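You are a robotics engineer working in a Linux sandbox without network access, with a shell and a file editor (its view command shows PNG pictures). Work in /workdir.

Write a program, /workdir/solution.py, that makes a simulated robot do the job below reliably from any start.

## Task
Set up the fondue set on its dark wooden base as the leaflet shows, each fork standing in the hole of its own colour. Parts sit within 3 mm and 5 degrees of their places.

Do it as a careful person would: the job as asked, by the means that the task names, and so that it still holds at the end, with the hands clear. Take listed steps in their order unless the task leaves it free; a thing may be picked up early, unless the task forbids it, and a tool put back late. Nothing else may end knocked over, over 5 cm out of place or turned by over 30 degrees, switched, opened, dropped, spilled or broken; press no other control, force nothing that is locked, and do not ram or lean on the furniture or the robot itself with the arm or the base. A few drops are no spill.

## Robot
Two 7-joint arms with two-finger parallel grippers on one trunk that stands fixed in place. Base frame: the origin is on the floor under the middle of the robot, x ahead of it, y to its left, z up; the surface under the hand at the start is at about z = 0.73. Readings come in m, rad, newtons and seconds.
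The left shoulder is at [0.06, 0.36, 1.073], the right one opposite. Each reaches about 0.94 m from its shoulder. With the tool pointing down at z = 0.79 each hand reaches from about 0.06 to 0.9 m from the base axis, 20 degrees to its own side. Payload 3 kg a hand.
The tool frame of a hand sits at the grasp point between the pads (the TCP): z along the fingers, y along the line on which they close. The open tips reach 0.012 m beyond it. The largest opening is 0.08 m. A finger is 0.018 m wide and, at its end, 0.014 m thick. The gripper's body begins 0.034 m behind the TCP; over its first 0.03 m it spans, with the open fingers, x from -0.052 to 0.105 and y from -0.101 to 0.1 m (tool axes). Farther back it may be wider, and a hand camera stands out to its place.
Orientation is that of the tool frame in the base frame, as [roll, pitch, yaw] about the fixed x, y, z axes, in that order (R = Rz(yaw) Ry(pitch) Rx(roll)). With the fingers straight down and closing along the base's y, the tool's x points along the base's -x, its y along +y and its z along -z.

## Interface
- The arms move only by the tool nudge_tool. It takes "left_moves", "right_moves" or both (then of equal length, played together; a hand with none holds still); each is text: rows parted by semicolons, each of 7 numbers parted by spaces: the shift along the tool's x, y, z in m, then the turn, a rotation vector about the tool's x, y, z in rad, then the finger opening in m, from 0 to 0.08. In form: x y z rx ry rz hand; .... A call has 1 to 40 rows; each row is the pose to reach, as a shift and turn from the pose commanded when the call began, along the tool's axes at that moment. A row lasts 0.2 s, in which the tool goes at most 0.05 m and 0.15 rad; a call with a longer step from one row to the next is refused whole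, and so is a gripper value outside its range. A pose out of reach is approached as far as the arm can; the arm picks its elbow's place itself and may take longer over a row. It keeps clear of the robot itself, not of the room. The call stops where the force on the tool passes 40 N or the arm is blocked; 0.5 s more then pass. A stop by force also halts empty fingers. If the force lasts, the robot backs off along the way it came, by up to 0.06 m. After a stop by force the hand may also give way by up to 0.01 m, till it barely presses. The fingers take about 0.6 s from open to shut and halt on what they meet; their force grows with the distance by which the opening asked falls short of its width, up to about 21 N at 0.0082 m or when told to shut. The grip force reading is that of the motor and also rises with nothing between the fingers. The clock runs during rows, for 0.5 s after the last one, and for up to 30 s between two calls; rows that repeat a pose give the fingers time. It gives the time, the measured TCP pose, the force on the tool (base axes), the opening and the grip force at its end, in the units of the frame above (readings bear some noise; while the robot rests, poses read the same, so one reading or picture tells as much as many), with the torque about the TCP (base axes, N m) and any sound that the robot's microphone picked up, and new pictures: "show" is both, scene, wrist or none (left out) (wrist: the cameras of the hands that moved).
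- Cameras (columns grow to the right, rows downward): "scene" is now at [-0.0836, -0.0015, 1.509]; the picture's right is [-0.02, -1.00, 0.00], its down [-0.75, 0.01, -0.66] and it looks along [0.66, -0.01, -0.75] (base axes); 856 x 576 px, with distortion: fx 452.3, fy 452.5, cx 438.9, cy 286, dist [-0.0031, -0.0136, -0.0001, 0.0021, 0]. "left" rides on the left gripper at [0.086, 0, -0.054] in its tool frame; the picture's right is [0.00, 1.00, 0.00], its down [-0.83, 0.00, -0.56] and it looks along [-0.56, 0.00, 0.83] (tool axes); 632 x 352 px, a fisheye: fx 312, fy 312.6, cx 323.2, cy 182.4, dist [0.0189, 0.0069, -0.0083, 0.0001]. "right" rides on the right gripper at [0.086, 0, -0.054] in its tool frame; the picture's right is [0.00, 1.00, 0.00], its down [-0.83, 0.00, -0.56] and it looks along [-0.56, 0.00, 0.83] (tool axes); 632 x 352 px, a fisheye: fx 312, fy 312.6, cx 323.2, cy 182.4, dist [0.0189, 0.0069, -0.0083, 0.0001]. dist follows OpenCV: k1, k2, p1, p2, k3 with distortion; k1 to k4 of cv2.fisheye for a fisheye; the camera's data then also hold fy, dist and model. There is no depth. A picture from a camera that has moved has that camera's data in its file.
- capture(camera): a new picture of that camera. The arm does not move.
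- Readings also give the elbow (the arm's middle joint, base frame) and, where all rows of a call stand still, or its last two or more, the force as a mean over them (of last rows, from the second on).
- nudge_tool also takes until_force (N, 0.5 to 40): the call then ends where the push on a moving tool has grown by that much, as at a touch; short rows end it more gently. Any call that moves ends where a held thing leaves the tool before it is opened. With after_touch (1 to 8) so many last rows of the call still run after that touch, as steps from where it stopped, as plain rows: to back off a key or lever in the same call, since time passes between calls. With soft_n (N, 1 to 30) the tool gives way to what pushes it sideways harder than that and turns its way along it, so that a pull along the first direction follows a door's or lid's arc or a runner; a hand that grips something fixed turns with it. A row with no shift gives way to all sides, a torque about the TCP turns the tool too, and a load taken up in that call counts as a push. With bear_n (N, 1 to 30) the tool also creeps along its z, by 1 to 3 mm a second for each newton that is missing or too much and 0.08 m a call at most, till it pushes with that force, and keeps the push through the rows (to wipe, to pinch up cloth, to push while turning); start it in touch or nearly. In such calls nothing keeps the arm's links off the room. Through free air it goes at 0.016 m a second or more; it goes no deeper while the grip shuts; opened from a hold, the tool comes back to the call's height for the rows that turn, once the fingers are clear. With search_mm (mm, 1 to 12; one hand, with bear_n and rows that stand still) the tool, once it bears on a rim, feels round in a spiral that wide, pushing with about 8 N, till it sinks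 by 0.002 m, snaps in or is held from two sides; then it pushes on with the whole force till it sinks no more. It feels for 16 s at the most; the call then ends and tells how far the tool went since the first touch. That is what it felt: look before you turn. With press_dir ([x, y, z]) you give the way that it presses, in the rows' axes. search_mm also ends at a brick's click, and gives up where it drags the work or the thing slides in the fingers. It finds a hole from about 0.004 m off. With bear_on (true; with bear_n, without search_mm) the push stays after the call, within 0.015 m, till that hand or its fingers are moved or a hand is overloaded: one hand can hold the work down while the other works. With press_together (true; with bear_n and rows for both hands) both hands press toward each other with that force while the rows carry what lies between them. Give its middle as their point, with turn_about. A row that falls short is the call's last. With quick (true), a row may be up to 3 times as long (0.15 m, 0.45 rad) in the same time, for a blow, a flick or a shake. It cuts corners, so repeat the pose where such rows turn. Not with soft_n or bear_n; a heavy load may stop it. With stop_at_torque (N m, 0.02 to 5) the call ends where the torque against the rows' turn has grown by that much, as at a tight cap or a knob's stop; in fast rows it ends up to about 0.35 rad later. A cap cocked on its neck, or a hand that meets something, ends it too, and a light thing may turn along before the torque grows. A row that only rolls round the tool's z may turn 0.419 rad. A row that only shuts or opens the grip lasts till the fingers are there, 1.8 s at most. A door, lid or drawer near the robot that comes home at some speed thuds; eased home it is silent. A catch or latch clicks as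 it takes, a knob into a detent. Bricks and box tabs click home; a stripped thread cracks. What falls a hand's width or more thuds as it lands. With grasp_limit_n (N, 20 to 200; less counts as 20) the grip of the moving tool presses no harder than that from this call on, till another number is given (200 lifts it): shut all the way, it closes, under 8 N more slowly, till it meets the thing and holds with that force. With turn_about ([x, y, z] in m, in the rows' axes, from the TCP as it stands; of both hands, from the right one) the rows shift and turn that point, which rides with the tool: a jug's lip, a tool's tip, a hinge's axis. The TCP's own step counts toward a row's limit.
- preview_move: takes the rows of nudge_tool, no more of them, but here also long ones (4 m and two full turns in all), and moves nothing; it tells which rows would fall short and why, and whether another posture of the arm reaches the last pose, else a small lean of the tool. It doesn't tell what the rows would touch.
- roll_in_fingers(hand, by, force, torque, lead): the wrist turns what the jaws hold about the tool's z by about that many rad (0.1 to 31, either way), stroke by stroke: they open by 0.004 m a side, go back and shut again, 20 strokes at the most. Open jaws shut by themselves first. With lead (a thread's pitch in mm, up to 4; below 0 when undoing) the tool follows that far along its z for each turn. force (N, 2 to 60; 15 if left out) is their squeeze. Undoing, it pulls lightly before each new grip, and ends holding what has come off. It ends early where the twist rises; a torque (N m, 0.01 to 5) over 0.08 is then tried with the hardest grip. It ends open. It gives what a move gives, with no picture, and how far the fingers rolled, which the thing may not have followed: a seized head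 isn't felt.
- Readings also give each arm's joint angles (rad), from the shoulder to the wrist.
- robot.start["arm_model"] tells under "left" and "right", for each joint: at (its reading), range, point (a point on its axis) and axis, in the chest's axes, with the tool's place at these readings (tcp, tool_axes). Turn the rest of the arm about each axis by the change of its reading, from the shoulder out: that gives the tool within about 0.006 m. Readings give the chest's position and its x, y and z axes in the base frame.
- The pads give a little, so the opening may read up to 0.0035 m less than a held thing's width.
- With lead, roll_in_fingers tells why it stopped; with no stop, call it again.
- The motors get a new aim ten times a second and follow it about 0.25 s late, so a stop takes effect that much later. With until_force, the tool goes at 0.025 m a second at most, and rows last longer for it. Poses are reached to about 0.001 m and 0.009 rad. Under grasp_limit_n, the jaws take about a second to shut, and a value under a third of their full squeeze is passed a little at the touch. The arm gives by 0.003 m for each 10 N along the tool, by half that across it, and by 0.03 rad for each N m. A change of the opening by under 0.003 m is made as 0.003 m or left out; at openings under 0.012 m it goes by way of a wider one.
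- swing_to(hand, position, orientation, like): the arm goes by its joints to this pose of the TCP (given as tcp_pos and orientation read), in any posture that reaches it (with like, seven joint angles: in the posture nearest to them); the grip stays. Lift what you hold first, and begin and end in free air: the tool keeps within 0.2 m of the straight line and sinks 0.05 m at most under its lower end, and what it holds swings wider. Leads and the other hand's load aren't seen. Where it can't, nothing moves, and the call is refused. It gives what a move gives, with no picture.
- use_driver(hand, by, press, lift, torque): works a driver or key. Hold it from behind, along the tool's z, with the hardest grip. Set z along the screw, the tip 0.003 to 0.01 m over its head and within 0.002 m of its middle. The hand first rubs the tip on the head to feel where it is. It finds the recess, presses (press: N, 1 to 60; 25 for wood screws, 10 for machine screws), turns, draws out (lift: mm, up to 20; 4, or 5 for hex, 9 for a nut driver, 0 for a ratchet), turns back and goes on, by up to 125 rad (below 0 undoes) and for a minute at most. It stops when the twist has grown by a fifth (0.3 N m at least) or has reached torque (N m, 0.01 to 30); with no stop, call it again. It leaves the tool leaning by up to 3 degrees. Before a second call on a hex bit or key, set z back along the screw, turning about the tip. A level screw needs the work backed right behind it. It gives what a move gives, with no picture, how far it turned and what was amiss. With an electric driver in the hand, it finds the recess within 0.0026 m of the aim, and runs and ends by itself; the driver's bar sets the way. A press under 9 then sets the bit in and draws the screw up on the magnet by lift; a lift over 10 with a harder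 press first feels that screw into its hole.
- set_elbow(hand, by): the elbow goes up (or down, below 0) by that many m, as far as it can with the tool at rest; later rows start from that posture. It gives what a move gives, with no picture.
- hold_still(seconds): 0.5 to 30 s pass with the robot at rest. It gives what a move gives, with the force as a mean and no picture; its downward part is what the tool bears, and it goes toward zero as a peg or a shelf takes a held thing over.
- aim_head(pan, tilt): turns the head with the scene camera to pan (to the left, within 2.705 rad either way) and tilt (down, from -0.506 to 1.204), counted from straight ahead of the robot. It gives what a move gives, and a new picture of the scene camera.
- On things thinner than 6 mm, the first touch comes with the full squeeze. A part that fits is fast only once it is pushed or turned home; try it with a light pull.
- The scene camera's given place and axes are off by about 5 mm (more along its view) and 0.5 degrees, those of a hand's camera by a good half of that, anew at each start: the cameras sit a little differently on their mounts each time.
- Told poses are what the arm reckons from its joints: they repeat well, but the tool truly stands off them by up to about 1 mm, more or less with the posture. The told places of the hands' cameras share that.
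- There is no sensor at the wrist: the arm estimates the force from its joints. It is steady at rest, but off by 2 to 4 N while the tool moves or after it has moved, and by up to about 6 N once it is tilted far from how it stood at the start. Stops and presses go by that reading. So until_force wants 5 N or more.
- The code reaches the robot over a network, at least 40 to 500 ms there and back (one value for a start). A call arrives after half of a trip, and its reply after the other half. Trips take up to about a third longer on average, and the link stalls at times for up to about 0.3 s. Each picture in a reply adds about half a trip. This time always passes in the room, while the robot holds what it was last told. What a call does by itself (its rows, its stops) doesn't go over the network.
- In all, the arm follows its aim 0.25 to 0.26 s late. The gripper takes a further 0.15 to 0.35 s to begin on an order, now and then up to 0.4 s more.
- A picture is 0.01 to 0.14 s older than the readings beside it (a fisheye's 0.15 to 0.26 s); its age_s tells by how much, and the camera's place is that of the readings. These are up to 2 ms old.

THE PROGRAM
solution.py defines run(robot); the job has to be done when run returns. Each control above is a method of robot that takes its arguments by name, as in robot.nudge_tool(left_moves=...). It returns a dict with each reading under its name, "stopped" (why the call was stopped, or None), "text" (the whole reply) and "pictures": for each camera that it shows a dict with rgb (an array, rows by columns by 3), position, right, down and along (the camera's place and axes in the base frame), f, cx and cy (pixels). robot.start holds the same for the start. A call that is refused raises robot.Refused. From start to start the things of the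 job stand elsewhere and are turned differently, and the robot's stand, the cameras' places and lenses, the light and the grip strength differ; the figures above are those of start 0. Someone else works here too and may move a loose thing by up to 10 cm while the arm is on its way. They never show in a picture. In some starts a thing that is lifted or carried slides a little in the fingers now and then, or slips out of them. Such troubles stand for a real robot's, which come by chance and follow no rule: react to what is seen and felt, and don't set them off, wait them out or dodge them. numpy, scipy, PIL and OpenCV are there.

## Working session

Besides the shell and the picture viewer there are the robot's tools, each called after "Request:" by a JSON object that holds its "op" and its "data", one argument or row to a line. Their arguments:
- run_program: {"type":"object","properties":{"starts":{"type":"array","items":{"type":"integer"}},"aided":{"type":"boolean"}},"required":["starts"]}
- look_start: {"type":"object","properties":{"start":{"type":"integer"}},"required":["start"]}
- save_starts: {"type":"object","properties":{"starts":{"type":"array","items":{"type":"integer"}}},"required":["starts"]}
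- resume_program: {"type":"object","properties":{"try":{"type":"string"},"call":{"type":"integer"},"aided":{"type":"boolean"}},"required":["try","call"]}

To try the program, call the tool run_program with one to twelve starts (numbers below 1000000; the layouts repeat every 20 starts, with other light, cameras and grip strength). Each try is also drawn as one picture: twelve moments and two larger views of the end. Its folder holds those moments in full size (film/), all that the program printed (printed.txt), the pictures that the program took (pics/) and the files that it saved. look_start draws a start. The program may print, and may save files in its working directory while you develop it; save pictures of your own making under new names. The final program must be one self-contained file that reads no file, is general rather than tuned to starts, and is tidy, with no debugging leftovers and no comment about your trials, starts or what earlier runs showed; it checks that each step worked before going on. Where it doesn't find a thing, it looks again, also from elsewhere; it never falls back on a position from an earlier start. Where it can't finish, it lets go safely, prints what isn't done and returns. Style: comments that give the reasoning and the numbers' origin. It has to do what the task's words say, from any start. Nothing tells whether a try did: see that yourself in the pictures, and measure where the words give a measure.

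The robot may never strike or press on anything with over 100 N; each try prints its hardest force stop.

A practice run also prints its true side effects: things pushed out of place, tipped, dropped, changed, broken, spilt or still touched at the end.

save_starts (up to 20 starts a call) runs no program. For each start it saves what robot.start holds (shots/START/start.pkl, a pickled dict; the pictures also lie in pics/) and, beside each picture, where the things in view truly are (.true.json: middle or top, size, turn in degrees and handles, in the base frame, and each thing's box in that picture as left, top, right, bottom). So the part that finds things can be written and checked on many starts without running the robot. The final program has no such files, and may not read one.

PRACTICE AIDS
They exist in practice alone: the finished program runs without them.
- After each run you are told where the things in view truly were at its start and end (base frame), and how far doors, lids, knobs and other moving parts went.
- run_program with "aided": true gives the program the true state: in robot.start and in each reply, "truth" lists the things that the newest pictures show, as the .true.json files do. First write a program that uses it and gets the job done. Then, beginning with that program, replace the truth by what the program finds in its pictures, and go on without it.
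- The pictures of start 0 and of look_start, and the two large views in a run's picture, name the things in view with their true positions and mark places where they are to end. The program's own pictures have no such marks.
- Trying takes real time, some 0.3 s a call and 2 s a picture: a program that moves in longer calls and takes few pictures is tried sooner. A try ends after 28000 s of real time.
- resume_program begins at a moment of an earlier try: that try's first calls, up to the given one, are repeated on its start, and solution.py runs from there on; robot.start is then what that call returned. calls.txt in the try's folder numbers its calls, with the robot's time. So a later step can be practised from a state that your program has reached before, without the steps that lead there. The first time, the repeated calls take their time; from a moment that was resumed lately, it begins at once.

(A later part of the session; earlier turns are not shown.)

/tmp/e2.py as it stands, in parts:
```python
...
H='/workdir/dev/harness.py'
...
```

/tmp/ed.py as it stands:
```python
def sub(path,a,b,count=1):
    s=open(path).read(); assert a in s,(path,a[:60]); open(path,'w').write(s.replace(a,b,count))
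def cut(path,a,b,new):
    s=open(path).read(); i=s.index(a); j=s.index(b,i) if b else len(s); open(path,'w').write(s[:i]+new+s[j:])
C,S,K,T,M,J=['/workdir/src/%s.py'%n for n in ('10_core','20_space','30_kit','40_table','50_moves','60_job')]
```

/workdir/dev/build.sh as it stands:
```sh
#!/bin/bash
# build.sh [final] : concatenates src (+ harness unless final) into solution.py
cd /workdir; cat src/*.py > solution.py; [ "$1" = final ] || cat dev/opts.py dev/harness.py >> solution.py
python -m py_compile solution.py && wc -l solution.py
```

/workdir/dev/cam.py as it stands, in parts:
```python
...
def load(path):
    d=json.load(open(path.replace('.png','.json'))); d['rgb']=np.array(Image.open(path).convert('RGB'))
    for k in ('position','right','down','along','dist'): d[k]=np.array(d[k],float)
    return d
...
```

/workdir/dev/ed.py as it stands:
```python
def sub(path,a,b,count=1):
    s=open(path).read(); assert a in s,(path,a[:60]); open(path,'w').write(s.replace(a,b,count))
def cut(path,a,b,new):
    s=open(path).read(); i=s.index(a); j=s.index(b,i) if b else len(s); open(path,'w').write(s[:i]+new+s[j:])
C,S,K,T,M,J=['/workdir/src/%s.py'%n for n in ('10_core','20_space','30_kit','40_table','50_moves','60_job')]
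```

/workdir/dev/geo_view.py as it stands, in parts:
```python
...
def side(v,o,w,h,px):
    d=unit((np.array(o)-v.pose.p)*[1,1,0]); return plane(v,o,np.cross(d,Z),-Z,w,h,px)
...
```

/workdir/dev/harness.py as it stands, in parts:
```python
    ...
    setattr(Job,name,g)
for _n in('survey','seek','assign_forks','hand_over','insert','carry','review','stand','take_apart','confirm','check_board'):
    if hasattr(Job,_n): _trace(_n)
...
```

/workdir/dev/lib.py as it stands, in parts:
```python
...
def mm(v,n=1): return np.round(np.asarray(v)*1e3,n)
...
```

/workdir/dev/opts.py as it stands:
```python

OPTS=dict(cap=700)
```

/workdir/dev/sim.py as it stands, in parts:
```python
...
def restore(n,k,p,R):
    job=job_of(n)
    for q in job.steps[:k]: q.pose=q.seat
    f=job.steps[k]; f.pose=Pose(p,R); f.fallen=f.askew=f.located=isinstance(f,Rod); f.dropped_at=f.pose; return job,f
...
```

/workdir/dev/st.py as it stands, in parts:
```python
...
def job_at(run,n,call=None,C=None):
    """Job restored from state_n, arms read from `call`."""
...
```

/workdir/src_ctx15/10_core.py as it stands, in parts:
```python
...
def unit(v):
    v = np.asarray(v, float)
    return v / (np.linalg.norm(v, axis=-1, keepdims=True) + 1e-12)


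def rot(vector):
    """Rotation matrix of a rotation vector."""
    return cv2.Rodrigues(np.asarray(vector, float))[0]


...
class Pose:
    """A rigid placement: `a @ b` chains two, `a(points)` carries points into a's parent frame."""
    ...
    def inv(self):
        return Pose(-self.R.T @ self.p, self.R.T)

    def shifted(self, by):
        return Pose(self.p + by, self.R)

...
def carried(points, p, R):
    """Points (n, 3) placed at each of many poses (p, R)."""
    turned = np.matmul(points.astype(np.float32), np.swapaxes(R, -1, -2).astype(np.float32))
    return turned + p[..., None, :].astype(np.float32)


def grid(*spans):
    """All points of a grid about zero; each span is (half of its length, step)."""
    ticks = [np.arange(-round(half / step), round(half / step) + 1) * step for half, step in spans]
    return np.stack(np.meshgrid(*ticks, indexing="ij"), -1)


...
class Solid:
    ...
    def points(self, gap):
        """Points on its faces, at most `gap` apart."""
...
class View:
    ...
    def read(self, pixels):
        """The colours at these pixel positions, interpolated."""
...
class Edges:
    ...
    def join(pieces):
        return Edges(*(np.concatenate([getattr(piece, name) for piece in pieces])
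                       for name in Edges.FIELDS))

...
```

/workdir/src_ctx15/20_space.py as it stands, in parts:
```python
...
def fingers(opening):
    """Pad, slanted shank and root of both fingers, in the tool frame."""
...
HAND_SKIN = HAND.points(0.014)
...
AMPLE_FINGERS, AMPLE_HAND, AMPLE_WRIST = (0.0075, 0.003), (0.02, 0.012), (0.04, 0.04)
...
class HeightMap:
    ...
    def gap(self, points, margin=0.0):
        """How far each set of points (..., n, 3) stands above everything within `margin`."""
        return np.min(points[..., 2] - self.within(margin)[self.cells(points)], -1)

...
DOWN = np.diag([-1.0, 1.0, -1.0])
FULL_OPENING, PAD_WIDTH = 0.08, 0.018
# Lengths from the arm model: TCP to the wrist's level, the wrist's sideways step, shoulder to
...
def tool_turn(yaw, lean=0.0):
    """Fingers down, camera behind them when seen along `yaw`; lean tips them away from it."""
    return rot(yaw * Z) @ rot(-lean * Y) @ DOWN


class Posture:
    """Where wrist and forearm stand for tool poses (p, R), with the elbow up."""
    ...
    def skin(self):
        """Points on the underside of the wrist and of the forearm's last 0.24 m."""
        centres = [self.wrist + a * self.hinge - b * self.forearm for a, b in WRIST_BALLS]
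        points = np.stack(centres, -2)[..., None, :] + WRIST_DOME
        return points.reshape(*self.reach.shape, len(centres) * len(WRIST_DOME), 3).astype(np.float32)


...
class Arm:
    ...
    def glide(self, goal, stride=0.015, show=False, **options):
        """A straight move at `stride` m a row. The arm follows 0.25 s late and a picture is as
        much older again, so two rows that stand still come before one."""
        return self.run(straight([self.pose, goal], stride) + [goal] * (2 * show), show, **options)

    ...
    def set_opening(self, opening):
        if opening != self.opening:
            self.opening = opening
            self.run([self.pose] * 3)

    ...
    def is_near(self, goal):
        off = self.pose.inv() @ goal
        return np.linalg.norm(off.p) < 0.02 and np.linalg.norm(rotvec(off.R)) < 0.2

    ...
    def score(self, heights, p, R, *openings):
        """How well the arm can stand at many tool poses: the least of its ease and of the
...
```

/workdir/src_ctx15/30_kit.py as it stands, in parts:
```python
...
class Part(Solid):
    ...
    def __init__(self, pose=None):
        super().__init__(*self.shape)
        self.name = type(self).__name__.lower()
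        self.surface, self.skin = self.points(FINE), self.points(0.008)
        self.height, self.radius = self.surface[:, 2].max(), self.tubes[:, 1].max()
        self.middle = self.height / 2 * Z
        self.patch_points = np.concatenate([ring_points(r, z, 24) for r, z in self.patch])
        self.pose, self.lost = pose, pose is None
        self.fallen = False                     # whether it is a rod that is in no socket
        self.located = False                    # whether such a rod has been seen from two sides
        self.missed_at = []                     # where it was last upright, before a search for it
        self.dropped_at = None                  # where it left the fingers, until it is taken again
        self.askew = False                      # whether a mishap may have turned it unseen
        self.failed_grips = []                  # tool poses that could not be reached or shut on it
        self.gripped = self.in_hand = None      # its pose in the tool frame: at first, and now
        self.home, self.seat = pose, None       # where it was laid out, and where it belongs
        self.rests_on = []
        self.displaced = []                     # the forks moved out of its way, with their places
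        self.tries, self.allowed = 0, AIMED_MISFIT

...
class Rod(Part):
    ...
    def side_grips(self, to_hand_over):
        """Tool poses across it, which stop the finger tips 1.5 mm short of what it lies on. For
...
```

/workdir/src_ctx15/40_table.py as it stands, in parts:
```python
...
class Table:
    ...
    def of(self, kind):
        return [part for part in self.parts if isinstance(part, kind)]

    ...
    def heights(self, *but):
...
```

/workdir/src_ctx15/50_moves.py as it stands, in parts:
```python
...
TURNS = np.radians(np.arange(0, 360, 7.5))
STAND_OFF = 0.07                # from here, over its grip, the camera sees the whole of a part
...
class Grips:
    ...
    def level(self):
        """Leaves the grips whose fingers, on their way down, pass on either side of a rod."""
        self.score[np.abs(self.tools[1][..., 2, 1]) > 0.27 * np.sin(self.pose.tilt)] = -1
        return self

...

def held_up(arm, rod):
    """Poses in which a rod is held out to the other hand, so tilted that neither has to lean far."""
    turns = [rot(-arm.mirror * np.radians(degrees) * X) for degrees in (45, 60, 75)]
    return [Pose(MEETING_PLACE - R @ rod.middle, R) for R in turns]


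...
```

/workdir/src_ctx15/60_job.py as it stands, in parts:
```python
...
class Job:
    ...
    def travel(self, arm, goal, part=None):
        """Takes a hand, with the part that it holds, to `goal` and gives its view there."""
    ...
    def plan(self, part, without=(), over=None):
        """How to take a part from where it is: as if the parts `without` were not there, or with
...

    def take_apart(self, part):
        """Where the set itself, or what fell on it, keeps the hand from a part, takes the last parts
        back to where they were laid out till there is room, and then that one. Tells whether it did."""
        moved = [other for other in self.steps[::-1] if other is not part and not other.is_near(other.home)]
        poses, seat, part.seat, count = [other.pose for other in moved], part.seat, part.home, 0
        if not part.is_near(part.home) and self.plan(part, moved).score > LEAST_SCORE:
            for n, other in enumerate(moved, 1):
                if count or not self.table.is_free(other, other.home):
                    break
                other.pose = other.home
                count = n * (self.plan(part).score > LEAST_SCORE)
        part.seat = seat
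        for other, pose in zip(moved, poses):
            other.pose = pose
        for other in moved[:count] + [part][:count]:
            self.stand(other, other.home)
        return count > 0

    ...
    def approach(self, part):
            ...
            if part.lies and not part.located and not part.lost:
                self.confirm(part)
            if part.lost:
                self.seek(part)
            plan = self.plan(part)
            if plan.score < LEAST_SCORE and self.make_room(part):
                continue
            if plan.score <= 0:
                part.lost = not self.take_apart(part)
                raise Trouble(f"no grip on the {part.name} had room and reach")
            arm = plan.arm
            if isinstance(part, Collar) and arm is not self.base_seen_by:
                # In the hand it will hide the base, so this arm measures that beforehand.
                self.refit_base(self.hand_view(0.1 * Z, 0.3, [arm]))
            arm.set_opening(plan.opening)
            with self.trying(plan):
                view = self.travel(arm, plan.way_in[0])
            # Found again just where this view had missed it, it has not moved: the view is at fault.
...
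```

```bash
cd /workdir; cat dev/t_undo.py; cat dev/t_none.py; ls dev/*.pkl; cat dev/sim.py | head -70
```

```text
exec(open('/workdir/dev/sim.py').read())
L=[c for c in pickle.load(open(args[0],'rb')) if c[2]=='none']
for i,(n,k,kind,p,R) in enumerate(L):
    job,f=restore(n,k,p,R); T=job.table; out=[]; t0=time.time(); pl=job.plan(f); out.append('plain %.2f o%.0f %s'%(pl.score,pl.opening*1e3,mm((T.base.inv()@pl.target)(f.middle),0) if pl.score>0 else '')); t1=time.time()
    def nxt(q,pl):
        if pl.score>0 and pl.sideways and not pl.to_hand_over:
            q.pose=T.base.inv()@pl.target; p2=job.plan(q); out.append('then %.2f %s'%(p2.score,'H' if p2.to_hand_over else 'LAY'))
    nxt(f,pl)
    def stand(q,place):
        seat,q.seat=q.seat,place; pl=job.plan(q); out.append('%s:%.2f'%(q.name[:2],pl.score)); nxt(q,pl); q.pose=place; q.seat=seat
    job.stand=stand
    if pl.score<=0: job.take_apart(f)
    print(i,n,k,' '.join(out),'%.0f %.0fs'%(t1-t0,time.time()-t1),flush=True)
exec(open('/workdir/dev/sim.py').read())
L=[c for c in pickle.load(open(args[0],'rb')) if c[2]=='none']; ims=[]
for i,(n,k,kind,p,R) in enumerate(L):
    job,f=restore(n,k,p,R); T=job.table; H=T.heights(f)
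    g=grid((.28,.001),(.24,.001),(0,1)).reshape(561,481,3)+(0,.04,0); h=H.heights[H.cells(T.base(g))].T[::-1]
    im=cv2.applyColorMap(np.clip(np.sqrt(np.maximum(h-.728,0)/.25)*255,0,255).astype(np.uint8),cv2.COLORMAP_VIRIDIS); px=lambda q:(int(q[0]*1e3+280),int(280-q[1]*1e3))
    cv2.line(im,px(f.pose.p),px(f.pose(f.height*Z)),(0,0,255),2); cv2.line(im,px(f.pose(f.barrel[1]*Z)),px(f.pose(f.barrel[2]*Z)),(0,0,255),int(f.barrel[0]*2e3))
    cv2.arrowedLine(im,(40,440),tuple(np.int32(np.array([40,440])+35*unit(T.base.inv()(0*Z)*(1,1,0))[:2]*(1,-1))),(255,255,255),2)
    ims.append(Image.fromarray(im[...,::-1]).resize((374,320)))
sheet(ims,5,tags=list(range(len(ims))))
dev/fall_collar_3.pkl
dev/fall_crown_3.pkl
dev/fall_cup_3.pkl
dev/fall_fork_1.pkl
dev/fall_leg_2.pkl
dev/fall_pot_3.pkl
dev/fall_ring_3.pkl
# My own rough rigid-body model of the scene (sizes from src/30_kit.py), to get likely resting poses.
import sys; args=sys.argv[1:]; __name__='x'
exec(open('/workdir/dev/t_plan.py').read()); exec(open('/workdir/dev/st.py').read().split('\n',1)[1])
import mujoco
def _v(a): return ' '.join('%.6f'%x for x in np.ravel(a))
def _q(R): return np.roll(Rotation.from_matrix(R).as_quat(),1)
def gbox(lo,hi,ex=''): lo,hi=np.array(lo),np.array(hi); return f'<geom type="box" pos="{_v((lo+hi)/2)}" size="{_v((hi-lo)/2)}" {ex}/>'
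def geoms(s):
    out=[gbox(*b) for b in s.boxes]
    if isinstance(s,Fork):
        return f'<geom type="cylinder" size=".0052 .044" pos="0 0 .044" density="1200"/><geom type="capsule" size=".002" fromto="0 0 .088 0 0 .165" density="7800"/>'+''.join(f'<geom type="capsule" size=".0012" fromto="{k*.003} 0 .175 {k*.003} 0 .193" density="7800"/><geom type="capsule" size=".0012" fromto="0 0 .165 {k*.003} 0 .175" density="7800"/>' for k in (1,-1))
    for r0,r1,z0,z1 in s.tubes:
        if r0==0: out.append(f'<geom type="cylinder" size="{r1} {(z1-z0)/2}" pos="0 0 {(z0+z1)/2}"/>')
        else:
            for a in np.arange(24)*np.pi/12: out.append(f'<geom type="box" size="{(r1-r0)/2} {r1*np.tan(np.pi/24)} {(z1-z0)/2}" pos="{_v((r0+r1)/2*heading(a)+(z0+z1)/2*Z)}" euler="0 0 {a}"/>')
    return ''.join(out)
def body(s,pose,ex=''): return f'<body pos="{_v(pose.p)}" quat="{_v(_q(pose.R))}">{ex}{geoms(s)}</body>'
def scene(T,part,pose,extra='',mu=.6):
    """world frame"""
    fixed=body(FIXTURES,T.base)+body(LEAFLET,T.base@T.leaflet)+''.join(body(p,T.base@p.pose) for p in T.standing(part))
    m=mujoco.MjModel.from_xml_string(f'<mujoco><compiler angle="radian"/><option timestep=".001" cone="elliptic" integrator="implicitfast"/><default><geom condim="6" friction="{mu} .003 .0002" solref=".004 1"/></default><worldbody><geom type="plane" size="2 2 1" pos="0 0 .73"/>{body(part,pose,"<freejoint/>")}{fixed}{extra}</worldbody></mujoco>')
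    return m,mujoco.MjData(m)
def pose_in(d): return Pose(d.qpos[:3].copy(),Rotation.from_quat(np.roll(d.qpos[3:7],-1)).as_matrix())
def settle(m,d,t=4):
    for i in range(int(t/.1)):
        mujoco.mj_step(m,d,100)
        if i>8 and np.abs(d.qvel).max()<.003: break
    return pose_in(d)
def fall(rng,kind='fork',n=None):
    n=int(rng.integers(20)) if n is None else n; job=job_of(n); T=job.table
    k=8+int(rng.integers(6)) if kind=='fork' else 2+int(rng.integers(3)) if kind=='leg' else dict(cup=0,crown=1,ring=5,pot=6,collar=7)[kind]
    for p in job.steps[:k]: p.pose=p.seat
    f=job.steps[k]; pl=job.plan(f)
    if pl.score<=0: return fall(rng,kind)
    arm=pl.arm; old=arm.pose; ih=pl.tool.inv()@pl.source; f.pose=None; up=(f.sink+.03)*Z; arm.pose=pl.tool.shifted(up); arm.width=.008
    P=[r@ih for r in [arm.pose]+plan_route(arm,T.heights(),pl.target.shifted(up)@ih.inv(),ih(f.skin)-.015*arm.pose.R[2])]; arm.pose=old; arm.width=.08
    i=rng.integers(len(P)-1); pose=P[i].toward(P[i+1],rng.random()).shifted(-.015*Z); pose.R=rot(rng.normal(size=3)*.02)@pose.R
    m,d=scene(T,f,pose); d.qvel[:3]=(P[i+1].p-P[i].p)/.2; pose=settle(m,d)
    f.pose=T.base.inv()@pose; f.fallen=f.askew=f.located=isinstance(f,Rod)
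    return n,k,job,f
def restore(n,k,p,R):
    job=job_of(n)
    for q in job.steps[:k]: q.pose=q.seat
    f=job.steps[k]; f.pose=Pose(p,R); f.fallen=f.askew=f.located=isinstance(f,Rod); f.dropped_at=f.pose; return job,f
def classify(job,f):
    T=job.table; pl=job.plan(f)
    kind='none' if pl.score<=0 else 'hand' if pl.to_hand_over else 'lay' if pl.sideways else 'direct'
    if kind=='none':
        near=sorted((q for q in T.of(Fork) if q is not f),key=lambda q:np.linalg.norm(q.pose.p-f.pose.p))[:3]
        if job.plan(f,near).score>.3: kind='room'
    return kind,pl
if 'run' in args:
  rng=np.random.default_rng(int(args[0])); count={}; all_=[]
  for trial in range(int(args[1])):
    n,k,job,f=fall(rng,args[2]); T=job.table; t0=time.time(); kind,pl=classify(job,f)
    count[kind]=count.get(kind,0)+1
    if kind=='none': print(trial,n,k,kind,'%.2f'%pl.score,mm(f.pose.p,0),mm(f.pose(f.height*Z),0),'tilt %.0f'%(np.degrees(f.pose.tilt)),'%.0fs'%(time.time()-t0),flush=True)
    all_.append((n,k,kind,f.pose.p,f.pose.R))
  print(count); pickle.dump(all_,open('/workdir/dev/fall_%s_%s.pkl'%(args[2],args[0]),'wb'))
```

```bash
cd /workdir; (timeout 560 python dev/sim.py 11 130 fork run > /tmp/f11.txt 2>&1 &) ; timeout 560 python dev/sim.py 12 70 leg run > /tmp/l12.txt 2>&1; sleep 5; tail -n 30 /tmp/f11.txt /tmp/l12.txt
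```

```text
==> /tmp/f11.txt <==
4 6 11 none -1.00 [105. -17.  45.] [   1. -172.   -8.] tilt 106 13s
35 1 10 none -1.00 [ 97. 241.  -4.] [-94. 207.   5.] tilt 88 12s
46 6 11 none -1.00 [123. -45.  57.] [ -23. -156.   -8.] tilt 110 13s
48 6 9 none -1.00 [-62. 224.  -1.] [-256.  226.   -7.] tilt 92 13s
61 13 9 none -1.00 [-117.    5.   56.] [ -19. -150.   -6.] tilt 109 12s

==> /tmp/l12.txt <==
2 9 3 none -8.01 [-75.  67.  27.] [-95. -18.  27.] tilt 90 7s
9 14 4 none -6.90 [-2. 62. 27.] [71. 14. 27.] tilt 90 7s
13 18 3 none -15.96 [-253. -295.   -2.] [-183. -347.   -2.] tilt 90 7s
21 14 2 none -8.64 [-39. 205.  12.] [ 42. 234.   2.] tilt 97 7s
30 16 3 none -4.77 [-94.  95.   7.] [-7. 92.  7.] tilt 90 7s
32 16 2 none -12.05 [106. -33.  27.] [ 47. -96.  27.] tilt 90 6s
44 6 2 none -11.44 [ 239. -366.   -2.] [ 161. -405.   -2.] tilt 90 7s
47 15 3 none -7.59 [-76.  59.  27.] [-103.  -23.   27.] tilt 90 7s
49 16 2 none -9.09 [54. 13. 27.] [ 15. -64.  27.] tilt 90 6s
57 8 4 none -4.92 [-3. 59. 27.] [54. -7. 27.] tilt 90 7s
{'hand': 35, 'none': 10, 'lay': 24, 'direct': 1}
```

```bash
cd /workdir; cat > /tmp/e1.py <<'E'
exec(open('/workdir/dev/ed.py').read())
sub(M,'''def held_up(arm, rod):''','''def plan_drag(arms, heights, rod, pose):
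    """Where a lying rod leaves no room for a grip, shut fingers may still get onto its barrel and
    draw it lengthwise to where there is room. Gives the arm, its tool pose at the touch and the
    shift, or None."""
    radius, bottom, top = rod.barrel
    along, surface = unit(pose.axis * (1, 1, 0)), pose(rod.surface)
    across = np.cross(Z, along)
    # What only grazes its sides will guide it, so just the strip along its middle must be free.
    keel = surface[np.abs((surface - pose.p) @ across) < 0.002]
    spots = pose(np.linspace(bottom + 0.01, top - 0.01, 4)[:, None] * Z)[:, None, None, None]
    # The tips' flat ends are 18 mm wide, so they may stand 5 mm to either side.
    tools = spots + np.outer((0, 0.005, -0.005), across)[:, None, None] + (radius + TIP_LENGTH) * Z
    turns = np.array([tool_turn(yaw) for yaw in TURNS])[:, None]
    grips = partial(Grips, heights=heights, part=rod, side_grips=rod.side_grips(False))
    best, drag = 0.0, None
    for arm, way in itertools.product(arms, (along, -along)):
        shifts = np.outer(np.arange(0, 0.2, 0.01), way)
        gaps = heights.gap(keel + shifts[:, None])
        shifts = shifts[np.logical_and.accumulate(gaps > gaps[0] - 0.004)]
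        p, R = np.broadcast_arrays((tools + shifts)[..., None], turns)
        p = p[..., 0]
        # Pressed where it overhangs the ground, it would tip up.
        borne = heights.gap((spots + shifts)[..., None, :], 0.01) < radius + 0.004
        room = np.minimum.accumulate(arm.score(heights, p, R, 0.0) * borne, -1)
        gain = [max(grips(taker, pose=pose.shifted(shift)).level().score.max() for taker in arms)
                if shift.any() and room[..., i].max() > 0 else 0 for i, shift in enumerate(shifts)]
        merit = np.minimum(2 * room, gain) * (1 + 0.1 * room - np.linalg.norm(shifts, axis=1))
        if merit.max() > best:
            *start, end = np.unravel_index(np.argmax(merit), merit.shape)
            best, drag = merit.max(), (arm, Pose(p[(*start, 0)], R[(*start, 0)]), shifts[end])
    return drag


def held_up(arm, rod):''')
sub(S,'FULL_OPENING, PAD_WIDTH = 0.08, 0.018','FULL_OPENING, PAD_WIDTH, TIP_LENGTH = 0.08, 0.018, 0.012')
sub(K,'''        self.askew = False   ''','''        self.dragged_from = None                # where it lay before it was last drawn into the open
        self.askew = False   ''')
sub(J,'''    def take_apart(self, part):''','''    def draw_out(self, rod):
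        """Draws a lying rod to where it can be gripped, unless it has stayed put under such a try.
        Tells whether it did."""
        if not rod.lies or rod.dragged_from and rod.is_near(rod.dragged_from):
            return False
        base = self.table.base
        drag = plan_drag(self.arms, self.table.heights(rod), rod, base @ rod.pose)
        if not drag:
            return False
        arm, tool, shift = drag
        rod.dragged_from, rod.located = rod.pose, False
        arm.set_opening(0.0)
        self.travel(arm, tool.shifted(STAND_OFF * Z))
        try:
            if arm.glide(tool.shifted(-0.006 * Z), 0.003, until_force=6) and arm.pose.p[2] < tool.p[2] + 0.005:
                # The pads hold it better than the wood does. 8 N is twice the reading's error.
                arm.glide(arm.pose.shifted(shift), 0.005, bear_n=8)
                rod.pose = rod.pose.shifted(shift @ base.R)
        finally:
            arm.glide(arm.pose.shifted(STAND_OFF * Z), 0.01)
        return True

    def take_apart(self, part):''')
sub(J,'''                part.lost = not self.take_apart(part)
''','''                part.lost = not (self.draw_out(part) or self.take_apart(part))
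''')
sub('/workdir/dev/harness.py',"'take_apart','confirm'","'take_apart','draw_out','confirm'")
E
python /tmp/e1.py; cat > dev/t_drag.py <<'E'
exec(open('/workdir/dev/sim.py').read())
L=[c for a in args for c in pickle.load(open(a,'rb')) if c[2]=='none']
for i,(n,k,kind,p,R) in enumerate(L):
    job,f=restore(n,k,p,R); T=job.table; t0=time.time(); pl=job.plan(f); out=['%s %s %s'%(f.name,mm(f.pose.p,0),mm(f.pose(f.height*Z),0))]
    if pl.score>0: continue
    t1=time.time(); d=plan_drag(job.arms,T.heights(f),f,T.base@f.pose); t2=time.time()
    if d:
        f.pose=f.pose.shifted(d[2]@T.base.R); pl=job.plan(f); out.append('DRAG %s %s -> %.2f'%(d[0].side,mm(d[2]@T.base.R,0),pl.score))
    else:
        def stand(q,place):
            seat,q.seat=q.seat,place; pl=job.plan(q); out.append('%s:%.2f'%(q.name[:2],pl.score)); q.pose=place; q.seat=seat
        job.stand=stand; out.append('apart %s'%job.take_apart(f))
    print(i,n,k,' '.join(out),'%.0fs'%(t2-t1),flush=True)
E
(timeout 570 python dev/t_drag.py dev/fall_fork_1.pkl > /tmp/d1.txt 2>&1 &); timeout 570 python dev/t_drag.py dev/fall_leg_12.pkl dev/fall_leg_2.pkl > /tmp/d2.txt 2>&1; cat /tmp/d1.txt /tmp/d2.txt
```

```text
0 1 8 fork [ 51. 286.   9.] [-46. 118.   1.] DRAG left [ 95. 165.   0.] -> 1.00 2s
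1 2 13 fork [77. 46. 33.] [  48. -145.   16.] DRAG right [ -28. -188.    0.] -> -1.00 1s
2 16 8 fork [-95.  61.  31.] [ -97. -132.   18.] DRAG right [  -2. -190.    0.] -> -1.00 2s
3 0 13 fork [86. 58. 31.] [  34. -128.   18.] DRAG left [ -52. -183.    0.] -> -1.00 1s
4 0 11 fork [118. -55.  57.] [  12. -205.   -8.] fo:0.87 fo:0.67 fo:0.67 co:1.00 po:1.00 fo:0.65 apart True 1s
8 3 10 fork [  4. 210.   7.] [-186.  171.    3.] DRAG left [186.  38.   0.] -> 0.83 2s
9 5 11 fork [119. -55.  57.] [   6. -199.   -8.] fo:0.87 fo:0.67 fo:0.67 co:1.00 po:1.00 fo:0.33 apart True 0s
10 5 12 fork [119. -11.  56.] [   2. -152.   -8.] DRAG left [-121. -146.    0.] -> 0.19 1s
0 9 3 leg [-75.  67.  27.] [-95. -18.  27.] DRAG right [10. 39.  0.] -> 0.79 5s
1 14 4 leg [-2. 62. 27.] [71. 14. 27.] DRAG left [-50.  33.   0.] -> 0.67 11s
2 18 3 leg [-253. -295.   -2.] [-183. -347.   -2.] DRAG left [ 153. -113.    0.] -> -17.69 0s
3 14 2 leg [-39. 205.  12.] [ 42. 234.   2.] DRAG left [178.  66.   0.] -> 0.67 3s
4 16 3 leg [-94.  95.   7.] [-7. 92.  7.] DRAG left [150.  -6.   0.] -> -5.73 15s
5 16 2 leg [106. -33.  27.] [ 47. -96.  27.] apart False 0s
6 6 2 leg [ 239. -366.   -2.] [ 161. -405.   -2.] DRAG left [-170.  -85.    0.] -> -16.86 1s
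7 15 3 leg [-76.  59.  27.] [-103.  -23.   27.] DRAG right [ 6. 19.  0.] -> 0.33 6s
8 16 2 leg [54. 13. 27.] [ 15. -64.  27.] DRAG left [ 86. 169.   0.] -> 1.00 3s
9 8 4 leg [-3. 59. 27.] [54. -7. 27.] DRAG right [ 52. -60.   0.] -> -4.92 5s
11 13 4 leg [-2. 62. 27.] [73. 18. 27.] DRAG left [-43.  25.   0.] -> 0.20 12s
12 15 4 leg [-139.  122.    7.] [-59.  89.   7.] apart False 4s
13 9 4 leg [-16. 219.   8.] [ 69. 232.  -3.] DRAG left [188.  30.   0.] -> 1.00 2s
17 10 2 leg [74.  4. 27.] [ 93. -81.  27.] DRAG right [-6. 29.  0.] -> 0.33 3s
22 16 4 leg [10. 51. 27.] [81. -0. 27.] DRAG right [-57.  41.   0.] -> 0.67 7s
23 13 3 leg [-56.   0.  27.] [-20. -79.  27.] DRAG right [-50. 109.   0.] -> 1.00 9s
25 0 2 leg [ 279. -380.   -2.] [ 204. -424.   -2.] DRAG left [-164.  -97.    0.] -> -16.19 0s
29 14 2 leg [-103. -317.   -2.] [ -23. -351.   -2.] DRAG left [-174.   76.    0.] -> -10.65 0s
```

```bash
cd /workdir; cat > /tmp/e1.py <<'E'
exec(open('/workdir/dev/ed.py').read())
sub(M,"room = np.minimum.accumulate(arm.score(heights, p, R, 0.0) * borne, -1)","room = np.minimum.accumulate(np.maximum(arm.score(heights, p, R, 0.0), 0) * borne, -1)")
E
python /tmp/e1.py; (timeout 570 python dev/t_drag.py dev/fall_fork_1.pkl > /tmp/d1.txt 2>&1 ; cat > /tmp/t5.py <<'E'
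exec(open('/workdir/dev/st.py').read())
for run,n in (('032_start332',159),('032_start333',238)):
    job,C=job_at(run,n); T=job.table; f=[p for p in T.of(Fork) if p.fallen][0]; print(mm(f.pose.p),mm(f.pose(f.height*Z)))
    d=plan_drag(job.arms,T.heights(f),f,T.base@f.pose)
    if d: print(d[0].side,mm(T.base.inv()(d[1].p)),np.degrees((T.base.inv()@d[1]).yaw),mm(d[2]@T.base.R)); f.pose=f.pose.shifted(d[2]@T.base.R); print(job.plan(f).score)
E
python /tmp/t5.py >> /tmp/d1.txt 2>&1) & timeout 570 python dev/t_drag.py dev/fall_leg_12.pkl dev/fall_leg_2.pkl > /tmp/d2.txt 2>&1; wait; cat /tmp/d1.txt /tmp/d2.txt
```

```text
0 1 8 fork [ 51. 286.   9.] [-46. 118.   1.] co:1.00 po:0.67 fo:0.67 apart True 2s
1 2 13 fork [77. 46. 33.] [  48. -145.   16.] fo:1.00 fo:1.00 fo:0.88 fo:0.67 fo:0.67 co:1.00 po:1.00 ri:1.00 fo:0.33 apart True 1s
2 16 8 fork [-95.  61.  31.] [ -97. -132.   18.] apart False 1s
3 0 13 fork [86. 58. 31.] [  34. -128.   18.] fo:1.00 fo:1.00 fo:0.87 fo:0.67 fo:0.67 co:1.00 po:1.00 ri:1.00 fo:0.31 apart True 1s
4 0 11 fork [118. -55.  57.] [  12. -205.   -8.] fo:0.87 fo:0.67 fo:0.67 co:1.00 po:1.00 fo:0.65 apart True 1s
8 3 10 fork [  4. 210.   7.] [-186.  171.    3.] apart False 2s
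9 5 11 fork [119. -55.  57.] [   6. -199.   -8.] fo:0.87 fo:0.67 fo:0.67 co:1.00 po:1.00 fo:0.33 apart True 0s
10 5 12 fork [119. -11.  56.] [   2. -152.   -8.] fo:1.00 fo:1.00 fo:0.67 fo:0.67 co:1.00 po:1.00 fo:0.17 apart True 1s
11 2 11 fork [131. -39.  61.] [ -17. -144.   -8.] fo:0.88 fo:0.67 fo:0.67 co:1.00 po:0.99 fo:0.40 apart True 0s
12 7 9 fork [-59.  16.  50.] [ -81. -168.   -5.] fo:0.67 fo:0.20 apart True 1s
13 5 8 fork [-31. 226.   6.] [-222.  189.    4.] apart False 1s
[-16.6 183.7   4.7] [-209.6  202.8    6.8]
[ 310.8 -249.6   -3.7] [ 128.3 -315.6   -3.8]
0 9 3 leg [-75.  67.  27.] [-95. -18.  27.] DRAG right [10. 39.  0.] -> 0.79 5s
1 14 4 leg [-2. 62. 27.] [71. 14. 27.] DRAG left [-50.  33.   0.] -> 0.67 7s
2 18 3 leg [-253. -295.   -2.] [-183. -347.   -2.] apart False 0s
3 14 2 leg [-39. 205.  12.] [ 42. 234.   2.] apart False 2s
4 16 3 leg [-94.  95.   7.] [-7. 92.  7.] DRAG right [-80.   3.   0.] -> 0.20 9s
5 16 2 leg [106. -33.  27.] [ 47. -96.  27.] apart False 0s
6 6 2 leg [ 239. -366.   -2.] [ 161. -405.   -2.] apart False 0s
7 15 3 leg [-76.  59.  27.] [-103.  -23.   27.] DRAG right [ 6. 19.  0.] -> 0.33 4s
8 16 2 leg [54. 13. 27.] [ 15. -64.  27.] cr:1.00 cu:0.67 le:0.67 apart True 2s
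9 8 4 leg [-3. 59. 27.] [54. -7. 27.] DRAG right [-26.  30.   0.] -> 0.86 3s
11 13 4 leg [-2. 62. 27.] [73. 18. 27.] DRAG left [-43.  25.   0.] -> 0.20 8s
12 15 4 leg [-139.  122.    7.] [-59.  89.   7.] apart False 2s
13 9 4 leg [-16. 219.   8.] [ 69. 232.  -3.] apart False 2s
17 10 2 leg [74.  4. 27.] [ 93. -81.  27.] DRAG right [-6. 29.  0.] -> 0.33 3s
22 16 4 leg [10. 51. 27.] [81. -0. 27.] DRAG right [-57.  41.   0.] -> 0.67 6s
23 13 3 leg [-56.   0.  27.] [-20. -79.  27.] DRAG right [-50. 109.   0.] -> 1.00 9s
25 0 2 leg [ 279. -380.   -2.] [ 204. -424.   -2.] apart False 0s
29 14 2 leg [-103. -317.   -2.] [ -23. -351.   -2.] apart False 0s
```

```bash
cd /workdir; cat > /tmp/t6.py <<'E'
exec(open('/workdir/dev/sim.py').read())
def dbg(job,f):
    T=job.table; H=T.heights(f); pose=T.base@f.pose; radius,bottom,top=f.barrel; print(f.name,mm(f.pose.p,0),mm(f.pose(f.height*Z),0),'leaflet',mm(T.leaflet.p,0))
    along=unit(pose.axis*(1,1,0)); across=np.cross(Z,along); S=pose(f.surface); keel=S[np.abs((S-pose.p)@across)<.002]
    for w in (1,-1): print(' keel',w,mm(H.gap(keel+np.outer(np.arange(0,.2,.02),w*along)[:,None]),0))
    for z in (bottom+.01,top-.01):
      for off in (0,.005,-.005):
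        p0=pose(z*Z)+(radius+.012)*Z+off*across; R=np.array([tool_turn(y) for y in TURNS]); p=np.tile(p0,(48,1))
        fi=H.room(carried(fingers(0).points(.007),p,R),AMPLE_FINGERS); ha=H.room(carried(HAND_SKIN,p,R),AMPLE_HAND)
        s=' z%.0f off%.0f fing %.2f hand %.2f both %.2f'%(z*1e3,off*1e3,fi.max(),ha.max(),np.minimum(fi,ha).max())
        for a in job.arms: P=Posture(a,p,R); s+=' | %s ease %.2f wrist %.2f all %.2f'%(a.side[0],P.ease.max(),H.room(P.skin(),AMPLE_WRIST).max(),a.score(H,p,R,0.).max())
        print(s)
job,C=job_at('032_start332',159); dbg(job,[p for p in job.table.of(Fork) if p.fallen][0])
L=[c for c in pickle.load(open('dev/fall_fork_1.pkl','rb')) if c[2]=='none']
for i in (8,13): n,k,_,p,R=L[i]; dbg(*restore(n,k,p,R))
L=[c for c in pickle.load(open('dev/fall_leg_12.pkl','rb')) if c[2]=='none']
for i in (3,): n,k,_,p,R=L[i]; dbg(*restore(n,k,p,R))
E
python /tmp/t6.py
```

```text
fork [-17. 184.   5.] [-210.  203.    7.] leaflet [-229.  328.   -6.]
 keel 1 [-0. -0. -0. -0. -0. -0. -1. -1. -1. -1.]
 keel -1 [-0. -0. -0. -0. -0. -0. -0. -0. -0. -0.]
 z10 off0 fing 0.33 hand 0.67 both 0.33 | l ease 1.00 wrist -0.62 all -0.06 | r ease 0.35 wrist -0.56 all -0.31
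 z10 off5 fing -0.33 hand 0.67 both -0.33 | l ease 1.00 wrist -0.56 all -0.02 | r ease 0.39 wrist -0.56 all -0.28
 z10 off-5 fing 1.00 hand 0.71 both 0.33 | l ease 1.00 wrist -0.90 all -0.09 | r ease 0.32 wrist -0.90 all -0.33
 z78 off0 fing 0.67 hand 0.67 both 0.67 | l ease 1.00 wrist -0.87 all -0.09 | r ease -0.00 wrist -0.87 all -0.00
 z78 off5 fing -0.09 hand 1.00 both -0.09 | l ease 1.00 wrist -0.87 all -0.09 | r ease 0.04 wrist -0.54 all -0.09
 z78 off-5 fing 1.00 hand 0.33 both 0.33 | l ease 1.00 wrist -1.21 all -0.23 | r ease -0.04 wrist -1.21 all -0.04
fork [  4. 210.   7.] [-186.  171.    3.] leaflet [-200.  327.   -9.]
 keel 1 [ -8.  -8.  -8.  -7. -11. -10. -10. -10.  -9.  -0.]
 keel -1 [-8. -7. -0. -0. -0. -0. -0.  2.  2.  2.]
 z10 off0 fing 1.00 hand -0.02 both -0.02 | l ease 1.00 wrist -1.41 all -0.02 | r ease -0.16 wrist -1.07 all -0.16
 z10 off5 fing 1.00 hand 0.33 both 0.33 | l ease 1.00 wrist -1.07 all -0.15 | r ease -0.11 wrist -1.07 all -0.11
 z10 off-5 fing 1.00 hand -0.63 both -0.63 | l ease 1.00 wrist -1.41 all -0.08 | r ease -0.20 wrist -1.41 all -0.20
 z78 off0 fing 1.00 hand 0.67 both 0.67 | l ease 1.00 wrist -0.77 all -0.12 | r ease -0.28 wrist -0.43 all -0.28
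 z78 off5 fing 0.33 hand 0.67 both 0.33 | l ease 1.00 wrist -0.49 all -0.13 | r ease -0.24 wrist -0.10 all -0.24
 z78 off-5 fing 1.00 hand 0.38 both 0.38 | l ease 1.00 wrist -1.10 all -0.19 | r ease -0.33 wrist -0.77 all -0.33
fork [-31. 226.   6.] [-222.  189.    4.] leaflet [-200.  327.   -9.]
 keel 1 [0. 0. 0. 0. 0. 0. 0. 0. 0. 0.]
 keel -1 [ 0. -3. -4. -4. -4. -4. -4. -2. -2. -2.]
 z10 off0 fing 0.33 hand -2.90 both -2.90 | l ease 1.00 wrist -1.52 all -0.08 | r ease -0.23 wrist -1.52 all -0.23
 z10 off5 fing 1.00 hand -1.78 both -1.78 | l ease 1.00 wrist -1.52 all -0.12 | r ease -0.18 wrist -1.52 all -0.18
 z10 off-5 fing -2.12 hand -2.90 both -2.90 | l ease 1.00 wrist -1.85 all -0.01 | r ease -0.27 wrist -1.85 all -0.27
 z78 off0 fing 1.00 hand -0.74 both -0.74 | l ease 1.00 wrist -1.44 all -0.20 | r ease -0.39 wrist -1.44 all -0.39
 z78 off5 fing 1.00 hand 0.33 both 0.33 | l ease 1.00 wrist -1.44 all -0.17 | r ease -0.34 wrist -1.10 all -0.34
 z78 off-5 fing 1.00 hand -1.86 both -1.86 | l ease 1.00 wrist -1.44 all -0.23 | r ease -0.43 wrist -1.44 all -0.43
leg [-39. 205.  12.] [ 42. 234.   2.] leaflet [-200.  327.   -9.]
 keel 1 [-0.  2.  4.  4.  4.  4.  4.  4.  4.  4.]
 keel -1 [ -0.  -3.  -5.  -5.  -5.  -9. -87. -89. -92. -94.]
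 z18 off0 fing 1.00 hand -0.19 both -0.19 | l ease 1.00 wrist -1.27 all -0.17 | r ease 0.41 wrist -1.27 all -0.19
 z18 off5 fing 1.00 hand -1.30 both -1.30 | l ease 1.00 wrist -1.27 all -0.20 | r ease 0.36 wrist -1.27 all -0.24
 z18 off-5 fing 1.00 hand 0.33 both 0.33 | l ease 1.00 wrist -1.27 all -0.13 | r ease 0.45 wrist -0.94 all -0.19
 z69 off0 fing 1.00 hand -1.19 both -1.19 | l ease 1.00 wrist -1.86 all -0.01 | r ease 0.43 wrist -1.42 all -0.17
 z69 off5 fing 0.33 hand -1.81 both -1.81 | l ease 1.00 wrist -1.86 all -0.01 | r ease 0.39 wrist -1.42 all -0.30
 z69 off-5 fing 1.00 hand -0.07 both -0.07 | l ease 1.00 wrist -1.53 all -0.07 | r ease 0.48 wrist -1.42 all -0.28
```

```bash
cd /workdir; cat > /tmp/e1.py <<'E'
exec(open('/workdir/dev/ed.py').read())
cut(M,'def plan_drag(','def held_up(','''def presses(rod, pose, along):
    """Tool poses (p, R) in which the flat end of the shut fingers bears on a lying rod's barrel,
    and a score for each. Where its line of touch slopes, the rod rolls out from under it: at
    0.2 after some 80 mm."""
    radius, bottom, top = rod.barrel
    across = np.cross(Z, along)
    R = np.array([rot(pitch * across) @ rot(roll * along) @ tool_turn(yaw)
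                  for pitch, roll, yaw in itertools.product(
                      np.radians(range(-30, 31, 15)), np.radians((0, 10, -10)), TURNS[::2])])
    tip = grid((PAD_WIDTH / 2, 0.001), (0.014, 0.001), (0, 1)).reshape(-1, 3)
    tip = tip @ np.swapaxes(R, 1, 2)
    found = []
    for z, aside in itertools.product(np.linspace(bottom + 0.016, top - 0.016, 3), (0, 0.004, -0.004)):
        left, low, right = (np.where(np.abs(tip @ across + aside - strip) < 0.0007, tip[..., 2], 1).min(1)
                            for strip in (-0.003, 0, 0.003))
        p = pose(z * Z) + aside * across + np.outer(radius - low, Z) - TIP_LENGTH * R[..., 2]
        found.append((p, R, 1 - np.abs(left - right) / 0.006 / 0.25))
    return map(np.concatenate, zip(*found))


def plan_drag(arms, heights, rod, pose):
    """Where a lying rod leaves no room for a grip, shut fingers may still get onto it and draw it
    lengthwise to where there is room. Gives the arm, its tool pose at the touch and the shift,
    or None."""
    along, surface = unit(pose.axis * (1, 1, 0)), pose(rod.surface)
    # What only grazes its sides will guide it, so just the strip along its middle must be free.
    keel = surface[np.abs((surface - pose.p) @ np.cross(Z, along)) < 0.002]
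    p, R, scores = presses(rod, pose, along)
    tips = (p + TIP_LENGTH * R[..., 2])[:, None]
    grips = partial(Grips, heights=heights, part=rod, side_grips=rod.side_grips(False))
    best, drag = 0.0, None
    for arm, way in itertools.product(arms, (along, -along)):
        room = scores.copy()
        for length in np.arange(0, 0.2, 0.01):
            shift = length * way
            # Pressed where it overhangs the ground, the rod would tip up.
            room[heights.gap(tips + shift, 0.005) > 2 * rod.barrel[0] + 0.008] = 0
            ok = room > 0
            room[ok] = np.minimum(room[ok], arm.score(heights, p[ok] + shift, R[ok], 0.0))
            if min(2 * room.max(), 1) * (1 - length) <= best or heights.gap(keel + shift) < heights.gap(keel) - 0.004:
                break
            gain = max(grips(taker, pose=pose.shifted(shift)).level().score.max() for taker in arms)
            merit = min(2 * room.max(), gain) * (1 - length)
            if length and merit > best:
                i = np.argmax(room + scores)
                best, drag = merit, (arm, Pose(p[i], R[i]), shift)
    return drag


''')
sub(M,"i = np.argmax(room + scores)","i = np.argmax(room * (1 + scores * ok))")
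sub(J,"0.005, bear_n=8)","0.005, bear_n=8, press_dir=list(-arm.pose.R[2]))")
E
python /tmp/e1.py; (timeout 570 python dev/t_drag.py dev/fall_fork_1.pkl > /tmp/d1.txt 2>&1 ; python /tmp/t5.py >> /tmp/d1.txt 2>&1) & timeout 570 python dev/t_drag.py dev/fall_leg_12.pkl dev/fall_leg_2.pkl > /tmp/d2.txt 2>&1; wait; cat /tmp/d1.txt /tmp/d2.txt
```

```text
0 1 8 fork [ 51. 286.   9.] [-46. 118.   1.] DRAG left [-15. -26.   0.] -> 0.33 3s
1 2 13 fork [77. 46. 33.] [  48. -145.   16.] fo:1.00 fo:1.00 fo:0.88 fo:0.67 fo:0.67 co:1.00 po:1.00 ri:1.00 fo:0.33 apart True 0s
2 16 8 fork [-95.  61.  31.] [ -97. -132.   18.] apart False 0s
3 0 13 fork [86. 58. 31.] [  34. -128.   18.] fo:1.00 fo:1.00 fo:0.87 fo:0.67 fo:0.67 co:1.00 po:1.00 ri:1.00 fo:0.31 apart True 0s
4 0 11 fork [118. -55.  57.] [  12. -205.   -8.] fo:0.87 fo:0.67 fo:0.67 co:1.00 po:1.00 fo:0.65 apart True 3s
8 3 10 fork [  4. 210.   7.] [-186.  171.    3.] DRAG left [49. 10.  0.] -> 0.58 8s
9 5 11 fork [119. -55.  57.] [   6. -199.   -8.] fo:0.87 fo:0.67 fo:0.67 co:1.00 po:1.00 fo:0.33 apart True 2s
10 5 12 fork [119. -11.  56.] [   2. -152.   -8.] fo:1.00 fo:1.00 fo:0.67 fo:0.67 co:1.00 po:1.00 fo:0.17 apart True 0s
11 2 11 fork [131. -39.  61.] [ -17. -144.   -8.] fo:0.88 fo:0.67 fo:0.67 co:1.00 po:0.99 fo:0.40 apart True 1s
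12 7 9 fork [-59.  16.  50.] [ -81. -168.   -5.] fo:0.67 fo:0.20 apart True 0s
13 5 8 fork [-31. 226.   6.] [-222.  189.    4.] DRAG right [-187.  -36.    0.] -> 1.00 14s
[-16.6 183.7   4.7] [-209.6  202.8    6.8]
left [-32.3 187.2  22.7] -71.40669434118637 [89.6 -8.9  0. ]
0.33000001311302185
[ 310.8 -249.6   -3.7] [ 128.3 -315.6   -3.8]
0 9 3 leg [-75.  67.  27.] [-95. -18.  27.] DRAG right [10. 39.  0.] -> 0.79 3s
1 14 4 leg [-2. 62. 27.] [71. 14. 27.] DRAG left [-50.  33.   0.] -> 0.67 5s
2 18 3 leg [-253. -295.   -2.] [-183. -347.   -2.] apart False 0s
3 14 2 leg [-39. 205.  12.] [ 42. 234.   2.] DRAG right [47. 17.  0.] -> 0.82 3s
4 16 3 leg [-94.  95.   7.] [-7. 92.  7.] DRAG left [-80.   3.   0.] -> 0.20 9s
5 16 2 leg [106. -33.  27.] [ 47. -96.  27.] apart False 1s
6 6 2 leg [ 239. -366.   -2.] [ 161. -405.   -2.] apart False 0s
7 15 3 leg [-76.  59.  27.] [-103.  -23.   27.] DRAG left [ 6. 19.  0.] -> 0.33 4s
8 16 2 leg [54. 13. 27.] [ 15. -64.  27.] DRAG left [ 9. 18.  0.] -> 0.20 4s
9 8 4 leg [-3. 59. 27.] [54. -7. 27.] DRAG right [-26.  30.   0.] -> 0.86 2s
11 13 4 leg [-2. 62. 27.] [73. 18. 27.] DRAG left [-43.  25.   0.] -> 0.20 4s
12 15 4 leg [-139.  122.    7.] [-59.  89.   7.] apart False 2s
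13 9 4 leg [-16. 219.   8.] [ 69. 232.  -3.] DRAG right [89. 14.  0.] -> 0.17 4s
17 10 2 leg [74.  4. 27.] [ 93. -81.  27.] DRAG right [-17.  78.   0.] -> 0.53 3s
22 16 4 leg [10. 51. 27.] [81. -0. 27.] DRAG left [-57.  41.   0.] -> 0.67 4s
23 13 3 leg [-56.   0.  27.] [-20. -79.  27.] DRAG right [-50. 109.   0.] -> 1.00 6s
25 0 2 leg [ 279. -380.   -2.] [ 204. -424.   -2.] apart False 0s
29 14 2 leg [-103. -317.   -2.] [ -23. -351.   -2.] apart False 0s
```

```bash
cd /workdir; printf "\nOPTS=dict(state='/workdir/runs/032_start332/state_153.pkl',cap=700)\n" > dev/opts.py; dev/build.sh
```

```text
2750 solution.py
```

Request:
{"op": "resume_program", "data": {
  "try": "032_start332",
  "call": 153,
  "aided": true
}}

```text
start 332: the program ran to its end; ended at 1167 s after 131 calls; force stops 1, the hardest at 40 N; side effects: none; picture: runs/033_start332/film.png
truly, at the start (base frame, m): burner cup middle [0.466, 0.21, 0.757], turned 140.0 degrees; burner crown middle [0.45, 0.106, 0.748], turned -153.0 degrees; stand leg middle [0.515, -0.1, 0.786], turned 90.0 degrees; stand leg middle [0.515, -0.145, 0.786], turned 90.0 degrees; stand leg middle [0.515, -0.19, 0.786], turned 90.0 degrees; pot ring middle [0.695, -0.38, 0.751], turned 90.0 degrees; cheese pot middle [0.669, 0.327, 0.779], turned -20.0 degrees; splash collar middle [0.537, -0.3, 0.751], turned 90.0 degrees; fondue fork middle [0.525, 0.303, 0.836], turned 90.0 degrees; fondue fork middle [0.525, 0.177, 0.836], turned 90.0 degrees; fondue fork middle [0.525, 0.345, 0.836], turned 90.0 degrees; fondue fork middle [0.525, 0.135, 0.836], turned 90.0 degrees; fondue fork middle [0.525, 0.261, 0.836], turned 90.0 degrees; fondue fork middle [0.525, 0.219, 0.836], turned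 90.0 degrees; peg middle [0.355, 0.305, 0.738], turned -175.0 degrees; peg middle [0.36, 0.25, 0.738], turned 174.0 degrees
truly, at the end (base frame, m): burner cup middle [0.677, -0.05, 0.767], turned 102.0 degrees; burner crown middle [0.677, -0.05, 0.79], turned -151.0 degrees; stand leg middle [0.707, 0.001, 0.794], turned 142.0 degrees; stand leg middle [0.707, -0.101, 0.794], turned 91.0 degrees; stand leg middle [0.618, -0.05, 0.794], turned 90.0 degrees; pot ring middle [0.677, -0.05, 0.833], turned -150.0 degrees; cheese pot middle [0.678, -0.05, 0.871], turned -90.0 degrees; splash collar middle [0.679, -0.051, 0.915], turned 112.0 degrees; fondue fork middle [0.727, -0.177, 0.846], turned 90.0 degrees; fondue fork middle [0.677, -0.177, 0.846], turned -91.0 degrees; fondue fork middle [0.627, -0.177, 0.846], turned -91.0 degrees; fondue fork middle [0.727, 0.077, 0.846], turned 90.0 degrees; fondue fork middle [0.677, 0.077, 0.846], turned 90.0 degrees; fondue fork middle [0.627, 0.077, 0.846], turned 90.0 degrees; teal t-shirt middle [0.418, 0.628, 0.752], its own corners (two of the hem, then the upper outer ends) [[0.376, 0.648, 0.731], [0.411, 0.614, 0.752], [0.334, 0.695, 0.733], [0.386, 0.554, 0.731]], the middle of its top edge [0.518, 0.706, 0.734], 24% lying open
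 TROUBLES #8 stopped in row 18 (left hand): the force on the , #20 no grip on the fork had room and reach, #32 the fingers closed on 0.0 mm, not on the fork, #107 the fork has slid too far in the fingers to be c misfits cu0.2 cr0.2 le0.2 le0.1 le0.2 ri0.2 po0.6 co0.5 fo0.4 fo0.3 fo0.1 fo0.1 fo0.2 fo0.5 []
```

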